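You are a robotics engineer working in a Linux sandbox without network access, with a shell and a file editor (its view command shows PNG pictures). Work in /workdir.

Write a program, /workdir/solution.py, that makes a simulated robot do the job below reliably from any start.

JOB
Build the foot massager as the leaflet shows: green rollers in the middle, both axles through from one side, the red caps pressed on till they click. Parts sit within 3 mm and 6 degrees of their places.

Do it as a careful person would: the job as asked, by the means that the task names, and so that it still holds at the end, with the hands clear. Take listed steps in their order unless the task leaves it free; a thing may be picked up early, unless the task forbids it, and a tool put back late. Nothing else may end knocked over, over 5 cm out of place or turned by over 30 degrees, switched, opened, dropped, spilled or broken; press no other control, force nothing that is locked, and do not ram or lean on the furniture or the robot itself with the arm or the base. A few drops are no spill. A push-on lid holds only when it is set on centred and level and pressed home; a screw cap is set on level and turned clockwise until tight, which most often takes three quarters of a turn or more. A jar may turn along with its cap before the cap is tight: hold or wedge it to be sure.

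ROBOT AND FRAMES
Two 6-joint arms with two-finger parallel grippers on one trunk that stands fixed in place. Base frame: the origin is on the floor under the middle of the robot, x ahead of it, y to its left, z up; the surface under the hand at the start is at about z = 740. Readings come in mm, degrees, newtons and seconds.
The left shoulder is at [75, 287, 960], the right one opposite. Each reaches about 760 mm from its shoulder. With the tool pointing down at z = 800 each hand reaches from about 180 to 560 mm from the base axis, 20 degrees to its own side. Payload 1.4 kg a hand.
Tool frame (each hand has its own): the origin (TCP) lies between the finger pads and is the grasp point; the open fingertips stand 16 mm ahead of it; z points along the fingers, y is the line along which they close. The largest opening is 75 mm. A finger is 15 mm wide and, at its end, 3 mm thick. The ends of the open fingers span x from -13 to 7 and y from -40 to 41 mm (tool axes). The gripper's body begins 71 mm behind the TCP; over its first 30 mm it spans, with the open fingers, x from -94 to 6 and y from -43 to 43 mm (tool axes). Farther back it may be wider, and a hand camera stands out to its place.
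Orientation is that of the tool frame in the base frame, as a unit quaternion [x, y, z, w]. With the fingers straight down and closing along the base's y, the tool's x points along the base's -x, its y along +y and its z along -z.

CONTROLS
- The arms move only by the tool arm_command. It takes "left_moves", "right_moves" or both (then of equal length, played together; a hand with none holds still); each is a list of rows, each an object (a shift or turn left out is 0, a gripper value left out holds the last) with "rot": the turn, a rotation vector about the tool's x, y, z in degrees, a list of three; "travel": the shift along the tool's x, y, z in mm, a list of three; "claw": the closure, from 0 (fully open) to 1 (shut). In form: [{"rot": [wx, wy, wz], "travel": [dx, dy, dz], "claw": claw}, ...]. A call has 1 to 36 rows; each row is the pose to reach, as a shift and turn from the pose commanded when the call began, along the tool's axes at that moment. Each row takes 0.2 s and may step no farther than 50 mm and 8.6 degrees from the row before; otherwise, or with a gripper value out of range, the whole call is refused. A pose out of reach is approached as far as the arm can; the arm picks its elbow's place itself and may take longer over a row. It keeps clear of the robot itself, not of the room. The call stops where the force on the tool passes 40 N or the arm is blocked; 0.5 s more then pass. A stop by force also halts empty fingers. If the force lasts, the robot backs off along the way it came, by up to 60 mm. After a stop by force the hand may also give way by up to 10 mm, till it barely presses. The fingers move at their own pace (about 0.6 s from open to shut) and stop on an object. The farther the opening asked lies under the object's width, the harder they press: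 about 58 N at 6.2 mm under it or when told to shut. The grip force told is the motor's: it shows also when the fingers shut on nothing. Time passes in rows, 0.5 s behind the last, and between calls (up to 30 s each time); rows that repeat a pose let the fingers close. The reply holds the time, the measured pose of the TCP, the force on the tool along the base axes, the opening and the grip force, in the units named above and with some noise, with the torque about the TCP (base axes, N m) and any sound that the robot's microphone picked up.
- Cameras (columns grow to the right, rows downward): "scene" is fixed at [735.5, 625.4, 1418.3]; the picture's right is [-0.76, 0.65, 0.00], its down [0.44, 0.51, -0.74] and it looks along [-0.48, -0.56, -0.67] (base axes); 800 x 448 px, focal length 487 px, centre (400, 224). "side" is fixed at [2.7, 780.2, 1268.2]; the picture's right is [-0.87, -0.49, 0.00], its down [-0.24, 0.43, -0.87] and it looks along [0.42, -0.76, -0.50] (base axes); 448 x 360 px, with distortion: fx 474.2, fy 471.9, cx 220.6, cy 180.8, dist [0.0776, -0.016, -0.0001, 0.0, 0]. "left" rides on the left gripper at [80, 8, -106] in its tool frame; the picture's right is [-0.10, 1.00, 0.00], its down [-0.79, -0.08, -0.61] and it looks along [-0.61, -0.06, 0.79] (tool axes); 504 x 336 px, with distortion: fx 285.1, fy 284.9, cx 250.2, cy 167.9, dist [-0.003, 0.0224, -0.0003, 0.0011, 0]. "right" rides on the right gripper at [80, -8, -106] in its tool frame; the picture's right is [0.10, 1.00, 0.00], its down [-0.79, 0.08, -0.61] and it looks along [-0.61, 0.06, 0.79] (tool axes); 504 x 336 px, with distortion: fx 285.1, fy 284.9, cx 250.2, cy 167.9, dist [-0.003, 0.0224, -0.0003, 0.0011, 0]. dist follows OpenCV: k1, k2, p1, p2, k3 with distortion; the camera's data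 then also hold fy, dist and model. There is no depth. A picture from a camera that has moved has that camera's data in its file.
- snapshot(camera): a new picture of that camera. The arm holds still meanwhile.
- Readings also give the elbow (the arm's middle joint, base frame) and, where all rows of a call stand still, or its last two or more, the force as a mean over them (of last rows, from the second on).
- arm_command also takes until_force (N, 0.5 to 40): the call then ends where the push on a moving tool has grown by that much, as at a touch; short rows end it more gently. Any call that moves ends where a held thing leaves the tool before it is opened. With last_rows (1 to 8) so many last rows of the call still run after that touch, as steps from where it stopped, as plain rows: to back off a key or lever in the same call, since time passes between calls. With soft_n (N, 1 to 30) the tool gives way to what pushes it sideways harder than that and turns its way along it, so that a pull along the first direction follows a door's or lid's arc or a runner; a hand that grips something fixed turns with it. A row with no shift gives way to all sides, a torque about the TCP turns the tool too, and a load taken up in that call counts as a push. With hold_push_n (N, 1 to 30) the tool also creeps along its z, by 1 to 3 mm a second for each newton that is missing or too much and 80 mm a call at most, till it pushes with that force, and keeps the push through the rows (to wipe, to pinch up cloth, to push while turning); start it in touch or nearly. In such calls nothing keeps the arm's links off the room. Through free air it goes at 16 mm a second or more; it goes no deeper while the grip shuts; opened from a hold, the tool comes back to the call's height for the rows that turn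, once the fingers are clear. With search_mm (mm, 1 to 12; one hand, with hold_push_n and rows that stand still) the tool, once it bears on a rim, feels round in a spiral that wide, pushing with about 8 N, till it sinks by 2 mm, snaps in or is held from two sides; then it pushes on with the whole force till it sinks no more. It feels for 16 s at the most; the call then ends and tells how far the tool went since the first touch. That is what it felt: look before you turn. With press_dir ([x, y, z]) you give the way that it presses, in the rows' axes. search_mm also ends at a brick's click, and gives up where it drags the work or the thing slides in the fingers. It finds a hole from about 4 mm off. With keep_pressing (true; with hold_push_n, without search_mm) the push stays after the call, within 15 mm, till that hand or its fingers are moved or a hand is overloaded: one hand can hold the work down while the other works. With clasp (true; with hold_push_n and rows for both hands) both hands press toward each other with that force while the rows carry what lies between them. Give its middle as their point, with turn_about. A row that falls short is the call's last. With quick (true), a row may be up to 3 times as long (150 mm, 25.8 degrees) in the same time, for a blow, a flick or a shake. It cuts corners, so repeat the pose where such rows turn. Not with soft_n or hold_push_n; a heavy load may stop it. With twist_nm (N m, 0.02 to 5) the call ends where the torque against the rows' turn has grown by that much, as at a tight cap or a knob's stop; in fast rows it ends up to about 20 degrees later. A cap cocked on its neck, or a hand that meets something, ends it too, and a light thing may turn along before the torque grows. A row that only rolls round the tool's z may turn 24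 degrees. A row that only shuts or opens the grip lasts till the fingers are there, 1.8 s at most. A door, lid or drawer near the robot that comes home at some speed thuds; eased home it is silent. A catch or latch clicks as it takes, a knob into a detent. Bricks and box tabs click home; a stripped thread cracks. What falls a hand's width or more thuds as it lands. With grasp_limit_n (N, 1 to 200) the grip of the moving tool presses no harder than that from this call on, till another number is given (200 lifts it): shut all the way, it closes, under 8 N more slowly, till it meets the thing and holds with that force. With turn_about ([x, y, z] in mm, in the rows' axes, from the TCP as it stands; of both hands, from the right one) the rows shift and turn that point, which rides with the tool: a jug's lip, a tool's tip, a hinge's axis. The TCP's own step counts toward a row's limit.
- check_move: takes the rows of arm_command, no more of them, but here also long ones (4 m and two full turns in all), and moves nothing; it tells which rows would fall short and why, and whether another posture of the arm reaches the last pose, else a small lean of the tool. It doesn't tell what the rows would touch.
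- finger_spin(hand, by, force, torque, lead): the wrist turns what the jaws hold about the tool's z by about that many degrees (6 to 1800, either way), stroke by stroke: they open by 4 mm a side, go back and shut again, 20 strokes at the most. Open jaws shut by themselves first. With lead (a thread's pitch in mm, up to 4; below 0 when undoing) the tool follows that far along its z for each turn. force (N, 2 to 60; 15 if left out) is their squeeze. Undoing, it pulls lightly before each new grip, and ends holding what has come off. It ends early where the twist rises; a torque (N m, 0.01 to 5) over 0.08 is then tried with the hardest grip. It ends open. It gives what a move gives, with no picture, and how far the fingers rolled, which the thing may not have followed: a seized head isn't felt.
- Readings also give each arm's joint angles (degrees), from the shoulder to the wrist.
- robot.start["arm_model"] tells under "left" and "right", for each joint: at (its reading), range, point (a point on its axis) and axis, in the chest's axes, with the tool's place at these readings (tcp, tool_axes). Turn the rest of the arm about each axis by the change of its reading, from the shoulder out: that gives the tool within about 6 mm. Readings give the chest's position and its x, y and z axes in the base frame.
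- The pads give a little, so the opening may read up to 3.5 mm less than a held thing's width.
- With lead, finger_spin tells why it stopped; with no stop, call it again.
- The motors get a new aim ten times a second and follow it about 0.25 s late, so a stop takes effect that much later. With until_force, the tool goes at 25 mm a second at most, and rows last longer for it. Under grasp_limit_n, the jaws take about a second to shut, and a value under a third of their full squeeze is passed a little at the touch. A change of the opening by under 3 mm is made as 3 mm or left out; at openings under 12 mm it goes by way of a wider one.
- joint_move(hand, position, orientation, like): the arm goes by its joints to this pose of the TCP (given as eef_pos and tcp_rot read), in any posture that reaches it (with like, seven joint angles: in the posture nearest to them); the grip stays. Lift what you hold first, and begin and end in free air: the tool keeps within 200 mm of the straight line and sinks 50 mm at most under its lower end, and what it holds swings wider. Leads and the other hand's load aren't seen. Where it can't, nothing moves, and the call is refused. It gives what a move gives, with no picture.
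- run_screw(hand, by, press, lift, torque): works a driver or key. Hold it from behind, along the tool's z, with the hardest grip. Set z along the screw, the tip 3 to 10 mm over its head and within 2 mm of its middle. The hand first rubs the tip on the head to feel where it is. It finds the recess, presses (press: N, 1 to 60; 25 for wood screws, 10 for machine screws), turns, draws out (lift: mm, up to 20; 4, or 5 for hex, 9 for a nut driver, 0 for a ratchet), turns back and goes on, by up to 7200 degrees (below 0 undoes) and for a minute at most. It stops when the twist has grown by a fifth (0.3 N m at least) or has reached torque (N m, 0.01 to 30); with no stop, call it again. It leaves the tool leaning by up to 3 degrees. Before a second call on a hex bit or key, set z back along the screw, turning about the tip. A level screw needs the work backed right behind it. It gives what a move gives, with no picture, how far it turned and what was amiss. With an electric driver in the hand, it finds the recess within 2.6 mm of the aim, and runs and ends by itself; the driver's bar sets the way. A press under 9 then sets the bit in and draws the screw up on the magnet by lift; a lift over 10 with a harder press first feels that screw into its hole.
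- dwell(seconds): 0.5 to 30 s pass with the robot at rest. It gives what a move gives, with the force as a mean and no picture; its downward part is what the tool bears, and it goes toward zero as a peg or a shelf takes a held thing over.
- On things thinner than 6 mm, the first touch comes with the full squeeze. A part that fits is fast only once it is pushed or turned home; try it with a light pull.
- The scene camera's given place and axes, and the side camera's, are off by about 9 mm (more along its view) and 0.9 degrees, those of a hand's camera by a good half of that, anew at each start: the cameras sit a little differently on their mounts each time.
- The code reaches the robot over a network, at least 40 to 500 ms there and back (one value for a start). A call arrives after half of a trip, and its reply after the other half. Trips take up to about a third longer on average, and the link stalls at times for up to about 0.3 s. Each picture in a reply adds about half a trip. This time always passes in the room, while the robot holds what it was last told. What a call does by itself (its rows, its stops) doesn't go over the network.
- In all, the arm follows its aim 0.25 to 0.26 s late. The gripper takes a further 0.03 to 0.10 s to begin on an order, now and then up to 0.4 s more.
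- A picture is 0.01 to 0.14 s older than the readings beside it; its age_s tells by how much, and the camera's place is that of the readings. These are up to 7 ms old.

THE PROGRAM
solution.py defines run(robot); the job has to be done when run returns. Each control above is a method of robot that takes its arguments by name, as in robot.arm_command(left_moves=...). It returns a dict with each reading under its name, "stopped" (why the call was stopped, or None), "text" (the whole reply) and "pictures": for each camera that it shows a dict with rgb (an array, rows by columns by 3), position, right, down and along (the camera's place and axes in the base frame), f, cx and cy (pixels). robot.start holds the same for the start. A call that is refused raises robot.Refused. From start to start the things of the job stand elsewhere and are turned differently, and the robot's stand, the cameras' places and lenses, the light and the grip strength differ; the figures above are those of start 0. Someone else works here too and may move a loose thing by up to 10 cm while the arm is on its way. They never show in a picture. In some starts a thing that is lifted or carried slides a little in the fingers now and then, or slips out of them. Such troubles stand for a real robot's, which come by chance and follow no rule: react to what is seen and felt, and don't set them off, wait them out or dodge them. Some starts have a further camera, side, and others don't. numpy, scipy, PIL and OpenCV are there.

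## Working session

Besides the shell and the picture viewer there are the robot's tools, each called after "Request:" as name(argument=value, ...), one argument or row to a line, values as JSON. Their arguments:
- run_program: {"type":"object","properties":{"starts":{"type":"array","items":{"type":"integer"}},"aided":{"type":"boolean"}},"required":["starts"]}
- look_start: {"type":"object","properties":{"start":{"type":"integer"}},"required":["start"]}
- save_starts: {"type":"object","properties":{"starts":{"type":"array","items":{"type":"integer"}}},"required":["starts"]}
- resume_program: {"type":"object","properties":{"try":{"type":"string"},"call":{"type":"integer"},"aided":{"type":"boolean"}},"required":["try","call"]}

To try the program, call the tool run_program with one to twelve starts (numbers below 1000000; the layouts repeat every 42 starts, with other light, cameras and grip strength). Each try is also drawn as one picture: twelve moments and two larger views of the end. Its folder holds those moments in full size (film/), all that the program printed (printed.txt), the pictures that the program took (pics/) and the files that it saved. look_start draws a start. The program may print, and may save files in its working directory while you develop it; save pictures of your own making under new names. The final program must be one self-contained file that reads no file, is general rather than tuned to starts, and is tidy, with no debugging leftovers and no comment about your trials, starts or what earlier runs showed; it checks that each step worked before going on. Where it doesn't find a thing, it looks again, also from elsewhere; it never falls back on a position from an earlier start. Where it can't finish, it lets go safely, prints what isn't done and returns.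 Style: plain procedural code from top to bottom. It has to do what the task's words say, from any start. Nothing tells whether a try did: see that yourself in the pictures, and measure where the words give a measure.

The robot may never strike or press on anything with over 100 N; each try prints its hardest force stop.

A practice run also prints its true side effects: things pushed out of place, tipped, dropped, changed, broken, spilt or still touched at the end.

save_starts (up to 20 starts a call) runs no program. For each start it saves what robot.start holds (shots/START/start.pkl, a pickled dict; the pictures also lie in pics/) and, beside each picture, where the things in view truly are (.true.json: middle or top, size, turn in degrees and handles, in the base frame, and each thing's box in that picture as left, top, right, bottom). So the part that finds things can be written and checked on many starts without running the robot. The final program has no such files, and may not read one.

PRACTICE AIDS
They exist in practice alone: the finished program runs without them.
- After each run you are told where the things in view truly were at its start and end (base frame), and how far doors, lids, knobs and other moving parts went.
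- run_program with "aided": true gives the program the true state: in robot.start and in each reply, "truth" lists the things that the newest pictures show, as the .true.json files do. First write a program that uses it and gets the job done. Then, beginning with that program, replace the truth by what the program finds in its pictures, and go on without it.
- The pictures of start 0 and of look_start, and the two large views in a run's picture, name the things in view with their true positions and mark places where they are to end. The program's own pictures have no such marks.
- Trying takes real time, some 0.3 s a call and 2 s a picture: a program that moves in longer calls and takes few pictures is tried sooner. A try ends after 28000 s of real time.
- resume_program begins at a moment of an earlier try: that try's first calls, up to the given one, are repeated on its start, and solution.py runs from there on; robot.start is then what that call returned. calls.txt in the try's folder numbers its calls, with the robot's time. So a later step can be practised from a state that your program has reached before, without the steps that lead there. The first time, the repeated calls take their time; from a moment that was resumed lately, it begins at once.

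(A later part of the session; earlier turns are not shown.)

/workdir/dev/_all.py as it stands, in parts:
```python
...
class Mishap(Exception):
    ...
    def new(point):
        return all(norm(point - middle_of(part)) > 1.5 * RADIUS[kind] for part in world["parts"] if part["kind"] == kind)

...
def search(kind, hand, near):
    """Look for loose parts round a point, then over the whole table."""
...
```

```bash
cd /workdir && ./lg 039_start10 | sed -n 300,345p | cut -c1-250; ls runs/039_start10 | grep -v pics | tr '\n' ' '; grep -n "TRUTH" runs/039_start10/log.txt | tail -5 | cut -c1-400
```

```text
[623 956s] frame seen right 128 0.98 [-1.1 -0.5 -0.  -0.4  0.2 -0.4]
[623 956s] frame at [385.7 -59.2 -90.6] cost 1.90 1.74
[624 960s]    look left 0 0 15 1
[627 967s] frame seen left 145 1.00 [ 1.3  0.2 -0.3  0.1 -0.3 -0. ]
[627 967s]    look left 0 0 0 1
[629 971s] frame seen left 149 0.96 [ 0.5 -0.9 -0.3 -0.2 -0.  -0.1]
[629 971s]    look left 0 12 0 1
[631 975s] frame seen left 123 0.99 [-0.4  0.1 -0.4 -0.3 -0.2 -0.1]
[631 975s]    look left 0 0 0 1
[633 979s] frame seen left 148 0.97 [ 0.4  0.6  0.8  0.1 -0.2  0.1]
[633 979s]    look left 0 0 -15 1
[635 983s] frame seen left 118 1.00 [ 0.7  0.   0.5 -0.2 -0.3 -0.1]
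[636 989s]    look right 0 0 0 1
[638 994s] frame seen right 147 1.00 [ 0.2 -0.5 -0.4 -0.4 -0.3 -0.1]
[638 994s]    look right 0 0 0 1
[640 998s] frame seen right 152 0.96 [ 0.3  0.7 -0.2 -0.1 -0.1 -0.1]
[640 998s]    look right 0 12 0 1
[642 1002s] frame seen right 126 0.98 [-0.5 -0.5 -1.  -0.5 -0.1  0.1]
[642 1002s]    look right 0 0 0 1
[644 1006s] frame seen right 175 0.98 [-0.4  0.4  0.5  0.2 -0.  -0. ]
[644 1006s]    look right 0 0 0 1
[646 1010s] frame seen right 117 0.99 [ 1.  -0.3 -0.8  0.6  0.2 -0.1]
[646 1010s] misfits [1, 14, 3, 3, 1, 2, 2, 2, 0, 1, 1, 1, 1, 2, 2, 0, 1, 1, 0, 0, 2, 2, 2, 1, 4, 3, 2, 3, 2, 1, 2, 2, 1, 2, 1, 1, 2, 1, 2, 2, 0, 2, 3, 1, 2, 3, 1, 3, 1, 1, 2, 1, 2, 1, 2, 1, 
[646 1010s] TRUTH frame [391.0, -56.0, 767.0] -90.0 ribb[-35.  33.  34.] stud[  3. -33.  34.] ribb[43. 32. 34.] ribb[ 42. -33.  34.] stud[ 4. 33. 34.] ribb[-36. -33.  34.] stee[ -5. -33.  35
[647 1011s]    look right 0 0 0 1
[652 1025s] close look cap 86 0.98 2 [ 0.2  3.7  5.8  0.   0.  -0.7]
[652 1025s]    hollow 87.66889 86.19133
[657 1033s]    settle right [1.  0.6]
[658 1034s] shut right 20.90
[658 1034s] grasped [ 0.  -0.  -0.5  0.3 -0.1  0.2]
[662 1040s] frame seen right 94 0.90 [ 0.2  0.2  2.5  0.2  2.5 -0. ]
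[662 1040s]    look left 0 12 0 1
[664 1045s]    look left 0 12 0 1
[666 1050s] frame seen left 118 0.78 [ 0.7  0.6  0.4 -0.1 -0.3  0. ]
[666 1050s] frame seen left 79 0.82 [-0.7 -0.2  1.1 -0.1  0.2  0. ]
[666 1050s] held seen 0 2 36 0.97 2 [ 0.8  0.9  0.2  0.  -1.   0. ]
[666 1050s] TRUTH frame [391.0, -56.0, 767.0] -90.0 stee[ -5. -33.  35.] stee[-8. 33. 35.] axle[115.  30.  67.] thought [114.3  30.6  66.7]
[668 1054s] frame seen left 105 0.92 [-1.2 -0.2 -0.2  0.4 -0.1  0.2]
[668 1054s]    home axle 18 0.69 1 [ 0.6 -0.   0.  -0.   0.   0. ]
[673 1061s]    settle left [2.  1.1]
[674 1062s] shut left 21.00
[677 1066s]    settle right [1.2 1.1 0.7]
[682 1072s] strain left 0.30 [ 8.4  1.4 -2.1 -7.2 -7.7  0. ]
[682 1072s] strain right 0.00 [  8.1  -1.1  -2.4  -5.8 -16.7   0.2]
[683 1073s] squeeze 4 True [ 0.3 -0.3  0.   0.1  0.  -0. ] [-1.5 -1.   0.8 -0.1  0.2  0.1] -2.04 [-3.  -0.5  0.2] [ 2.8 -0.3 -1.2] [1.  0.9]
[684 1074s] squeeze 6 True [ 2.7 -2.1 -0.5  0.1  0.1 -0.3] [-5.5 -3.   1.1 -0.2  0.4  0.7] 4.35 [-3.7 -1.7  0. ] [ 2.6  0.8 -1.3] [1.3 1.1]
calls.txt d108_held.pkl d129_seated2.pkl d148_held.pkl d170_seated2.pkl d186_held.pkl d201_seated2.pkl d219_held.pkl d232_held.pkl d382_seated2.pkl d398_held.pkl d421_seated2.pkl d439_held.pkl d462_seated2.pkl d484_held.pkl d502_seated2.pkl d518_held.pkl d531_held.pkl d666_held.pkl d775_held.pkl film film.png log.txt o093_look0.jpg o093_look1.jpg o108_held0.jpg o129_seated-1.jpg o129_seated1.jpg o134_look0.jpg o134_look1.jpg o148_held0.jpg o170_seated-1.jpg o170_seated1.jpg o175_look0.jpg o175_look1.jpg o186_held0.jpg o201_seated-1.jpg o201_seated1.jpg o207_look0.jpg o207_look1.jpg o219_held0.jpg o232_held0.jpg o232_held1.jpg o382_seated-1.jpg o382_seated1.jpg o387_look0.jpg o387_look1.jpg o398_held0.jpg o421_seated-1.jpg o421_seated1.jpg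 o426_look0.jpg o426_look1.jpg o439_held0.jpg o462_seated-1.jpg o462_seated1.jpg o467_look0.jpg o467_look1.jpg o484_held0.jpg o502_seated-1.jpg o502_seated1.jpg o508_look0.jpg o508_look1.jpg o518_held0.jpg o531_held0.jpg o531_held1.jpg o652_look0.jpg o652_look1.jpg o666_held0.jpg o666_held1.jpg o668_home.jpg o724_home.jpg o747_look0.jpg o747_look1.jpg o775_held0.jpg o775_held1.jpg o777_home.jpg printed.txt solution.py state_cap1.pkl state_mishap720.pkl state_mishap738.pkl state_mishap847.pkl state_mishap850.pkl state_mishap852.pkl state_mishap854.pkl state_mishap856.pkl state_mishap858.pkl state_mishap860.pkl state_mishap862.pkl state_mishap864.pkl state_placed.pkl state_row-1.pkl state_row1.pkl state_squared.pkl state_studied.pkl texts.txt 515:[606 920s] TRUTH frame [448.0, -60.0, 767.0] -114.0 ribb[-35.7  33.4  34. ] stud[  3.5 -32.4  34. ] ribb[43.1 33.4 34. ] ribb[ 42.9 -32.4  34. ] stud[ 3.7 33.4 34. ] ribb[-35. -32.  34.] stee[ -5.1 -32.9  35. ] stee[-8.3 33.5 35. ]
552:[646 1010s] TRUTH frame [391.0, -56.0, 767.0] -90.0 ribb[-35.  33.  34.] stud[  3. -33.  34.] ribb[43. 32. 34.] ribb[ 42. -33.  34.] stud[ 4. 33. 34.] ribb[-36. -33.  34.] stee[ -5. -33.  35.] stee[-8. 33. 35.]
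571:[666 1050s] TRUTH frame [391.0, -56.0, 767.0] -90.0 stee[ -5. -33.  35.] stee[-8. 33. 35.] axle[115.  30.  67.] thought [114.3  30.6  66.7]
660:[775 1210s] TRUTH frame [389.0, -55.0, 767.0] -90.0 stee[ -5. -33.  35.] stee[-6. 33. 35.] axle[92. 14. 11.] axle[115.  30.  70.] thought [113.9  31.   70.5]
684:[815 1265s] TRUTH frame [388.0, -56.0, 767.0] -91.0 ribb[-35.6  33.4  34. ] stud[  3.6 -32.9  34. ] ribb[42.4 32.7 34. ] ribb[ 42.6 -33.3  34. ] stud[ 3.4 33.1 34. ] ribb[-35.4 -32.6  34. ] stee[ -4.4 -33.1  35. ] stee[-2.6 33.  35. ] axle[90.7 16.6 11. ] axle[87.4 32.5 35. ]
```

```bash
cd /workdir && grep -n "seated\|shifted\|TRUTH\|MISHAP" runs/039_start23/log.txt | awk -F'[[ ]' '$2>=740' | grep -v "green\|-33" | cut -c1-200 | head -70; grep TRUTH runs/039_start23/log.txt | awk -F'[[ ]' '$2>=740' | cut -c1-330
```

```text
660:[741 1039s] shifted brown -4.63 [ 0.1 -0.   0.1 -0.2 -0.1 -0. ]
693:[790 1093s] shifted brown -1.80 [-0.5  0.8  0.1  0.3  0.2  0. ]
704:[804 1108s] shifted brown -1.80 [-1.3  0.   0.6  0.4  0.2  0.3]
710:[810 1119s]    seated brown [-42.3  33. ] 33 0.65 [ 3.3  0.1  0.   0.   0.  -0.2] 
711:[810 1119s]    seated brown [40.3 33. ] 35 0.67 [-1.3  0.3 -0.  -0.  -0.   0.4] 
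726:[826 1140s] shifted brown 1.83 [ 1.3  0.1 -0.3 -0.2 -0.3 -0.1]
732:[832 1150s]    seated brown [-42.6  33. ] 38 0.76 [ 3.6 -0.2  0.  -0.   0.   0.2] 
733:[832 1150s]    seated brown [40.6 33. ] 36 0.71 [-1.6  0.2 -0.  -0.  -0.   1.5] 
748:[846 1168s] shifted brown 1.80 [ 0.2  0.3 -0.4 -0.2 -0.1 -0. ]
754:[852 1179s]    seated brown [-38.5  33. ] 24 0.63 [-0.5 -0.5  0.  -0.  -0.   0.2] 
755:[852 1179s]    seated brown [40.5 33. ] 33 0.63 [-1.5  0.5 -0.  -0.  -0.   0.8] 
770:[869 1201s] shifted brown -2.16 [-0.6  0.7 -0.4  0.3  0.2  0.1]
776:[875 1212s]    seated brown [-43.  33.] 35 0.69 [ 4.  -0.2  0.   0.   0.  -0.2] 
777:[875 1212s]    seated brown [40.6 33. ] 36 0.69 [-1.6  0.5  0.  -0.  -0.   1.4] 
792:[886 1228s] shifted brown 1.80 [-0.4  0.5 -0.1  0.   0.  -0.2]
794:[888 1231s] MISHAP the rollers don't stay evenly spaced 
801:[894 1240s]    seated brown [-39.  33.] 20 0.51 [ 0.8  0.2 -0.   0.   0.   0.8] 
802:[894 1240s]    seated brown [39.3 33. ] 23 0.66 [-0.3  0.5 -0.   0.  -0.  -0.2] 
817:[909 1259s] shifted brown -1.70 [ 0.6  0.4  0.   0.2  0.1 -0.1]
828:[921 1273s] shifted brown 1.39 [ 0.8 -0.1 -0.1 -0.1 -0.2  0.2]
834:[927 1283s]    seated brown [-43.6  33. ] 35 0.71 [ 4.6 -0.4  0.  -0.   0.  -0.7] 
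835:[927 1283s]    seated brown [40.9 33. ] 35 0.71 [-1.9  0.2 -0.1 -0.  -0.  -0.1] 
850:[939 1300s] shifted brown 1.80 [-0.1  0.7  0.1  0.  -0.  -0.1]
856:[945 1310s]    seated brown [-39.7  33. ] 23 0.59 [ 0.7  0.1 -0.  -0.   0.   0.8] 
857:[945 1310s]    seated brown [41. 33.] 32 0.65 [-2.   0.3 -0.   0.  -0.  -0.1] 
[806 1112s] TRUTH frame [387.0, -1.0, 767.0] 269.0 ribb[-41.6  33.3  34. ] stud[ -0.4 -33.   34. ] ribb[39.4 32.7 34. ] ribb[ 39.6 -33.3  34. ] stud[ 0.4 33.  34. ] ribb[-40.4 -32.7  34. ] stee[ -3.4 -33.1  35. ] stee[-2.6 33.  35. ] axle[86.4 32.5 35. ] axle[ 85.6 -33.5  35. ]
[828 1143s] TRUTH frame [387.0, -1.0, 767.0] 269.0 ribb[-41.6  33.3  34. ] stud[ -0.4 -33.   34. ] ribb[39.4 32.7 34. ] ribb[ 41.6 -33.3  34. ] stud[ 0.4 33.  34. ] ribb[-40.4 -32.7  34. ] stee[ -3.4 -33.1  35. ] stee[-2.6 33.  35. ] axle[86.4 32.5 35. ] axle[ 85.6 -33.5  35. ]
[848 1172s] TRUTH frame [387.0, -1.0, 767.0] 269.0 ribb[-39.6  33.3  34. ] stud[ -0.4 -33.   34. ] ribb[39.4 32.7 34. ] ribb[ 41.6 -33.3  34. ] stud[ 0.4 33.  34. ] ribb[-40.4 -32.7  34. ] stee[ -3.4 -33.1  35. ] stee[-2.6 33.  35. ] axle[86.4 32.5 35. ] axle[ 85.6 -33.5  35. ]
[871 1204s] TRUTH frame [387.0, -1.0, 767.0] 269.0 ribb[-41.6  33.3  34. ] stud[ -0.4 -33.   34. ] ribb[39.4 32.7 34. ] ribb[ 40.6 -33.3  34. ] stud[ 0.4 33.  34. ] ribb[-40.4 -32.7  34. ] stee[ -3.4 -33.1  35. ] stee[-2.6 33.  35. ] axle[86.4 32.5 35. ] axle[ 85.6 -33.5  35. ]
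[888 1231s] TRUTH frame [387.0, -1.0, 767.0] 269.0 ribb[-41.6  33.3  34. ] stud[ -0.4 -33.   34. ] ribb[39.4 32.7 34. ] ribb[ 40.6 -33.3  34. ] stud[ 0.4 33.  34. ] ribb[-40.4 -32.7  34. ] stee[ -3.4 -33.1  35. ] stee[-2.6 33.  35. ] axle[86.4 32.5 35. ] axle[ 85.6 -33.5  35. ]
[923 1276s] TRUTH frame [387.0, -1.0, 767.0] 269.0 ribb[-42.6  33.3  34. ] stud[ -0.4 -33.   34. ] ribb[41.4 32.7 34. ] ribb[ 40.6 -33.3  34. ] stud[ 0.4 33.  34. ] ribb[-40.4 -32.7  34. ] stee[ -3.4 -33.1  35. ] stee[-2.6 33.  35. ] axle[86.4 32.5 35. ] axle[ 85.6 -33.5  35. ]
[941 1303s] TRUTH frame [387.0, -1.0, 767.0] 269.0 ribb[-40.6  33.3  34. ] stud[ -0.4 -33.   34. ] ribb[41.4 32.7 34. ] ribb[ 40.6 -33.3  34. ] stud[ 0.4 33.  34. ] ribb[-40.4 -32.7  34. ] stee[ -3.4 -33.1  35. ] stee[-2.6 33.  35. ] axle[86.4 32.5 35. ] axle[ 85.6 -33.5  35. ]
[951 1323s] TRUTH frame [387.0, -1.0, 767.0] 269.0 ribb[-40.6  33.3  34. ] stud[ -0.4 -33.   34. ] ribb[41.4 32.7 34. ] ribb[ 40.6 -33.3  34. ] stud[ 0.4 33.  34. ] ribb[-40.4 -32.7  34. ] stee[ -3.4 -33.1  35. ] stee[-2.6 33.  35. ] axle[86.4 32.5 35. ] axle[ 85.6 -33.5  35. ]
```

```bash
cd /workdir && python3 - <<'E'
import glob,re
for d in sorted(glob.glob('runs/03[4-9]*')):
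    try: L=open(d+'/log.txt').read().split('\n')
    except: continue
    out=[]
    for i,l in enumerate(L):
        if ' eased ' in l:
            j=i-1
            while ' squeeze ' not in L[j] and j>0: j-=1
            m=re.search(r'squeeze (\d+) (\w+) \[.*?\] \[.*?\] (\S+) \[(.*?)\] \[(.*?)\] \[(.*?)\]',L[j])
            if not m: continue
            snap=any('snap' in x for x in L[j-2:i+1])
            out.append(f"{m[1]}{'' if m[2]=='True' else 'H'}:{m[3]}{'*' if snap else ''}(F{m[5].split()[0]},l{max(map(float,m[6].split()))})")
    if out: print(d,' '.join(out))
E
```

```text
runs/037_start14 18:1.81*(F14.9,l4.4) 16:0.58*(F12.4,l3.0)
runs/038_start11 22:1.38*(F17.3,l5.4) 22:0.48*(F17.5,l3.9)
runs/038_start21 26:0.37*(F18.9,l4.3) 22:-0.30*(F15.2,l2.9)
runs/038_start28 22:0.91*(F17.3,l3.6) 26:-0.57*(F15.9,l2.8)
runs/038_start37 26:0.87*(F20.6,l6.1) 22:0.10*(F16.6,l4.6)
runs/039_start10 34H:7.92(F1.5,l-0.0) 28H:19.67(F21.5,l-0.0) 4H:7.37(F0.6,l-0.0) 18:2.65*(F15.1,l4.1)
runs/039_start15 20:0.01*(F15.9,l3.2) 24:-2.40*(F14.5,l2.7)
runs/039_start23 20:2.86*(F17.5,l4.6) 22:0.12*(F16.8,l3.9)
runs/039_start4 18:1.89*(F14.1,l3.4) 30:0.15*(F20.1,l4.0)
runs/039_start5 20:0.89*(F18.6,l4.8)
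runs/039_start6 24:1.48*(F17.3,l4.0) 26:0.19*(F18.7,l3.0)
runs/039_start8 24:-0.23*(F15.5,l4.4) 32:-1.59*(F19.4,l4.4)
runs/039_start9 34:-0.96(F23.5,l6.9) 34:-0.45*(F24.7,l6.4) 22:-1.46*(F15.9,l3.2)
```

View /workdir/runs/039_start10/o668_home.jpg

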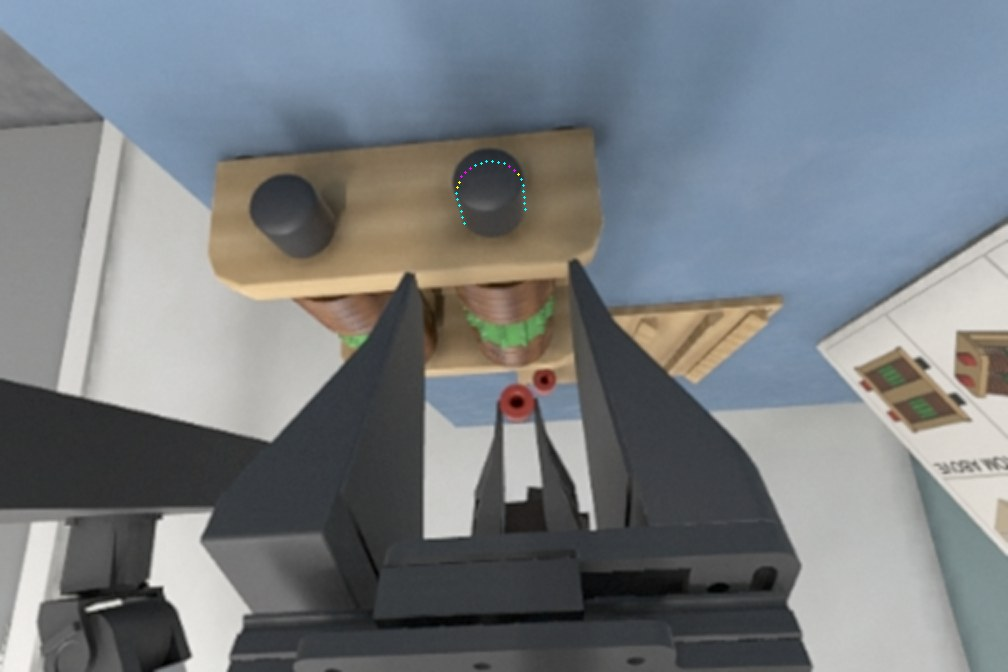

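```bash
cd /workdir && ./lg 039_start9 | grep -n -B14 "not to be seen" | grep -v "^.*File" | cut -c1-170 | head -80; ls runs/039_start9 | grep held | tr '\n' ' '; ./lg 039_start9 | grep "work place\|frame at"
```

```text
213-[282 617s]    look right 20 0 15 1
214-[284 621s] frame seen right 166 0.99 [-0.4 -0.8 -0.7 -0.4  0.1  0. ]
215-[284 621s] held seen 0 1 26 0.45 0 [ 0.6  0.5  0.4 -0.   0.9  0.2]
216-[284 621s] held seen 4 1 27 0.46 0 [-0.7  0.8  0.6  0.   2.9  0.7]
217-[284 621s] held seen -4 1 25 0.43 0 [ 1.9  0.3  0.6  0.  -0.8 -0.3]
218-[284 621s] held seen 8 1 28 0.46 0 [-1.9  1.1  0.5  0.1  4.9  1.3]
219-[284 621s] held seen -8 1 0 0.00 0 [ 0.7 -0.   1.6 -0.  -8.  -0. ]
220-[284 621s] held seen 12 1 28 0.45 0 [-2.5  1.3  0.2  0.2  7.3  2. ]
221-[284 621s] held seen -12 1 0 0.00 0 [  0.9   0.    2.5  -0.  -12.    0. ]
222-[284 621s] held seen 17 1 0 0.00 0 [-2.1  0.  -3.   0.  17.   0. ]
223-[284 621s] held seen -17 1 0 0.00 0 [  1.2   0.    3.5  -0.  -17.    0. ]
224-[284 621s] held seen 22 1 0 0.00 0 [-2.9  0.  -3.8  0.  22.   0. ]
225-[284 621s] held seen 28 1 0 0.00 0 [-4.   0.  -4.6  0.  28.   0. ]
226-[284 621s] held seen 34 1 0 0.00 0 [-5.1 -0.  -5.3  0.  34.   0. ]
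227:[284 621s] MISHAP the axle part is not to be seen in the hand 
--
278-[299 655s]    look right 0 0 15 1
279-[301 660s] frame seen right 147 0.99 [-0.6 -0.5 -0.2 -0.3  0.1  0. ]
280-[301 660s] held seen 0 1 24 0.51 0 [ 0.6  0.3 -0.1 -0.   0.7  0.3]
281-[301 660s] held seen 4 1 25 0.52 0 [-0.9  0.4 -0.2  0.   2.4  0.7]
282-[301 660s] held seen -4 1 24 0.52 0 [ 1.7  0.1  0.   0.  -1.1 -0.1]
283-[301 660s] held seen 8 1 25 0.50 0 [-1.8  0.8 -0.3  0.1  5.2  1.2]
284-[301 660s] held seen -8 1 18 0.44 0 [ 1.4 -0.3  0.8  0.1 -5.  -0.9]
285-[301 660s] held seen 12 1 25 0.46 0 [-1.2  1.2 -1.2  0.2  9.2  2. ]
286-[301 660s] held seen -12 1 0 0.00 0 [  0.9   0.    2.5  -0.  -12.   -0. ]
287-[301 660s] held seen 17 1 25 0.45 0 [-1.7  1.7 -1.7  0.4 13.3  2.8]
288-[301 660s] held seen -17 1 0 0.00 0 [  1.2   0.    3.5  -0.  -17.   -0. ]
289-[301 660s] held seen 22 1 0 0.00 0 [-2.9  0.  -3.8  0.  22.  -0. ]
290-[301 660s] held seen 28 1 0 0.00 0 [-4.   0.  -4.6  0.  28.  -0. ]
291-[301 660s] held seen 34 1 0 0.00 0 [-5.1  0.  -5.3  0.  34.  -0. ]
292:[301 660s] MISHAP the axle part is not to be seen in the hand 
--
343-[316 697s]    look right 0 -12 15 1
344-[318 702s] frame seen right 124 0.99 [-0.5  0.4  0.7 -0.2 -0.1 -0. ]
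345-[318 702s] held seen 0 1 55 0.47 0 [ 1.9  1.2  0.2 -0.   1.7 -0. ]
346-[318 702s] held seen 4 1 55 0.46 0 [ 1.   1.4 -0.3  0.   4.5  0.5]
347-[318 702s] held seen -4 1 53 0.45 0 [ 2.1  1.   0.8  0.  -1.2 -0.5]
348-[318 702s] held seen 8 1 55 0.47 0 [ 0.5  1.5 -0.8  0.1  7.3  1.1]
349-[318 702s] held seen -8 1 50 0.44 0 [ 1.5  0.7  1.4  0.1 -4.6 -1.1]
350-[318 702s] held seen 12 1 56 0.47 0 [ 0.8  1.7 -1.4  0.2 10.2  1.6]
351-[318 702s] held seen -12 1 46 0.41 0 [ 1.3  0.5  2.1  0.2 -8.  -1.7]
352-[318 702s] held seen 17 1 57 0.49 0 [ 0.5  1.9 -2.2  0.3 13.8  2.3]
353-[318 702s] held seen -17 1 0 0.00 0 [  1.2  -0.    3.5  -0.  -17.   -0. ]
354-[318 702s] held seen 22 1 55 0.48 0 [-0.5  2.1 -2.7  0.6 17.6  3. ]
355-[318 702s] held seen 28 1 53 0.48 0 [-2.2  2.3 -3.1  1.  22.5  3.8]
356-[318 702s] held seen 34 1 0 0.00 0 [-5.1  0.  -5.3  0.  34.  -0. ]
357:[318 702s] MISHAP the axle part is not to be seen in the hand 
--
408-[333 738s]    look right 0 0 15 1
409-[335 743s] frame seen right 156 0.96 [-0.5 -0.2  0.6 -0.3 -0.1 -0.1]
410-[335 743s] held seen 0 1 31 0.41 0 [ 0.6 -0.1 -0.4 -0.   2.6 -0.9]
411-[335 743s] held seen 4 1 34 0.42 0 [ 1.6  0.5 -0.7 -0.   6.  -0.2]
412-[335 743s] held seen -4 1 9 0.13 0 [ 0.4  0.   0.8 -0.  -4.   0. ]
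413-[335 743s] held seen 8 1 34 0.42 0 [ 0.9  0.8 -1.1  0.   8.2  0.5]
414-[335 743s] held seen -8 1 9 0.13 0 [ 0.7  0.   1.6 -0.  -8.  -0. ]
415-[335 743s] held seen 12 1 34 0.42 0 [-0.1  0.9 -1.3  0.1 10.4  1.2]
416-[335 743s] held seen -12 1 6 0.09 0 [  0.9   0.    2.5  -0.  -12.   -0. ]
417-[335 743s] held seen 17 1 34 0.41 0 [-0.6  1.4 -1.7  0.3 13.3  2. ]
418-[335 743s] held seen -17 1 5 0.08 0 [  1.2   0.    3.5  -0.  -17.   -0. ]
419-[335 743s] held seen 22 1 36 0.45 0 [-1.1  1.8 -2.   0.5 16.4  2.8]
420-[335 743s] held seen 28 1 0 0.00 0 [-4.   0.  -4.6  0.  28.   0. ]
421-[335 743s] held seen 34 1 0 0.00 0 [-5.1  0.  -5.3  0.  34.   0. ]
422:[335 743s] MISHAP the axle part is not to be seen in the hand 
d103_held.pkl d206_held.pkl d242_held.pkl d278_held.pkl d280_held.pkl d282_held.pkl d284_held.pkl d295_held.pkl d297_held.pkl d299_held.pkl d301_held.pkl d312_held.pkl d314_held.pkl d316_held.pkl d318_held.pkl d329_held.pkl d331_held.pkl d333_held.pkl d335_held.pkl d346_held.pkl d348_held.pkl d350_held.pkl d352_held.pkl d359_held.pkl d456_held.pkl d527_held.pkl d564_held.pkl d608_held.pkl d616_held.pkl d722_held.pkl d803_held.pkl o103_held0.jpg o206_held0.jpg o242_held0.jpg o278_held0.jpg o280_held0.jpg o282_held0.jpg o284_held0.jpg o295_held0.jpg o297_held0.jpg o299_held0.jpg o301_held0.jpg o312_held0.jpg o314_held0.jpg o316_held0.jpg o318_held0.jpg o329_held0.jpg o331_held0.jpg o333_held0.jpg o335_held0.jpg o346_held0.jpg o348_held0.jpg o350_held0.jpg o352_held0.jpg o359_held0.jpg o359_held1.jpg o456_held0.jpg o527_held0.jpg o564_held0.jpg o608_held0.jpg o616_held0.jpg o616_held1.jpg o722_held0.jpg o722_held1.jpg o803_held0.jpg o803_held1.jpg [49 112s] work place [370.  90.] -115.00 6.92 5.05 8
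[49 112s] frame at [ 402.7  129.9 -104.7] cost 15.76 6.92
[63 148s] frame at [ 371.1   86.5 -114.8] cost 6.85 6.92
[655 1346s] work place [310.  90.] -95.00 2.85 2.85 8
[655 1346s] frame at [ 367.5   83.3 -115.6] cost 12.58 2.85
[676 1391s] frame at [316.2  86.6 -95.4] cost 2.84 2.85
```

```bash
cd /workdir && python3 - <<'E'
from PIL import Image
fs=['o278','o280','o282','o284','o318','o335']
ims=[Image.open(f'runs/039_start9/{f}_held0.jpg').resize((672,448)) for f in fs]
W=Image.new('RGB',(672*3,448*2))
for i,im in enumerate(ims): W.paste(im,((i%3)*672,(i//3)*448))
W.save('/tmp/m.png')
E
./lg 039_start9 | awk -F'[[ ]' '$2>=270 && $2<=284' | grep -v "held seen [-1-9]" | cut -c1-150
```

```text
[272 596s] shut left 20.80
[272 596s] grasped [ 0.8 -0.4 -1.3 -0.4 -0.4 -0.1]
[276 604s]    look right 0 0 15 1
[278 610s] frame seen right 161 0.95 [-1.2 -1.  -0.1  0.1  0.1 -0. ]
[278 610s] held seen 0 1 0 0.00 0 [ 0.  0.  0. -0.  0. -0.]
[278 610s]    look right 0 24 15 1
[280 613s] frame seen right 168 0.99 [-0.9 -1.4 -0.5 -0.2  0.   0.1]
[280 613s] held seen 0 1 5 0.10 0 [ 0.  0.  0. -0.  0.  0.]
[280 613s]    look right 0 12 15 1
[282 617s] frame seen right 122 0.99 [-1.5 -0.7  0.8 -0.2  0.2  0.1]
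[282 617s] held seen 0 1 0 0.00 0 [ 0.  0.  0. -0. -0. -0.]
[282 617s]    look right 20 0 15 1
[284 621s] frame seen right 166 0.99 [-0.4 -0.8 -0.7 -0.4  0.1  0. ]
[284 621s] held seen 0 1 26 0.45 0 [ 0.6  0.5  0.4 -0.   0.9  0.2]
[284 621s] MISHAP the axle part is not to be seen in the hand 
```

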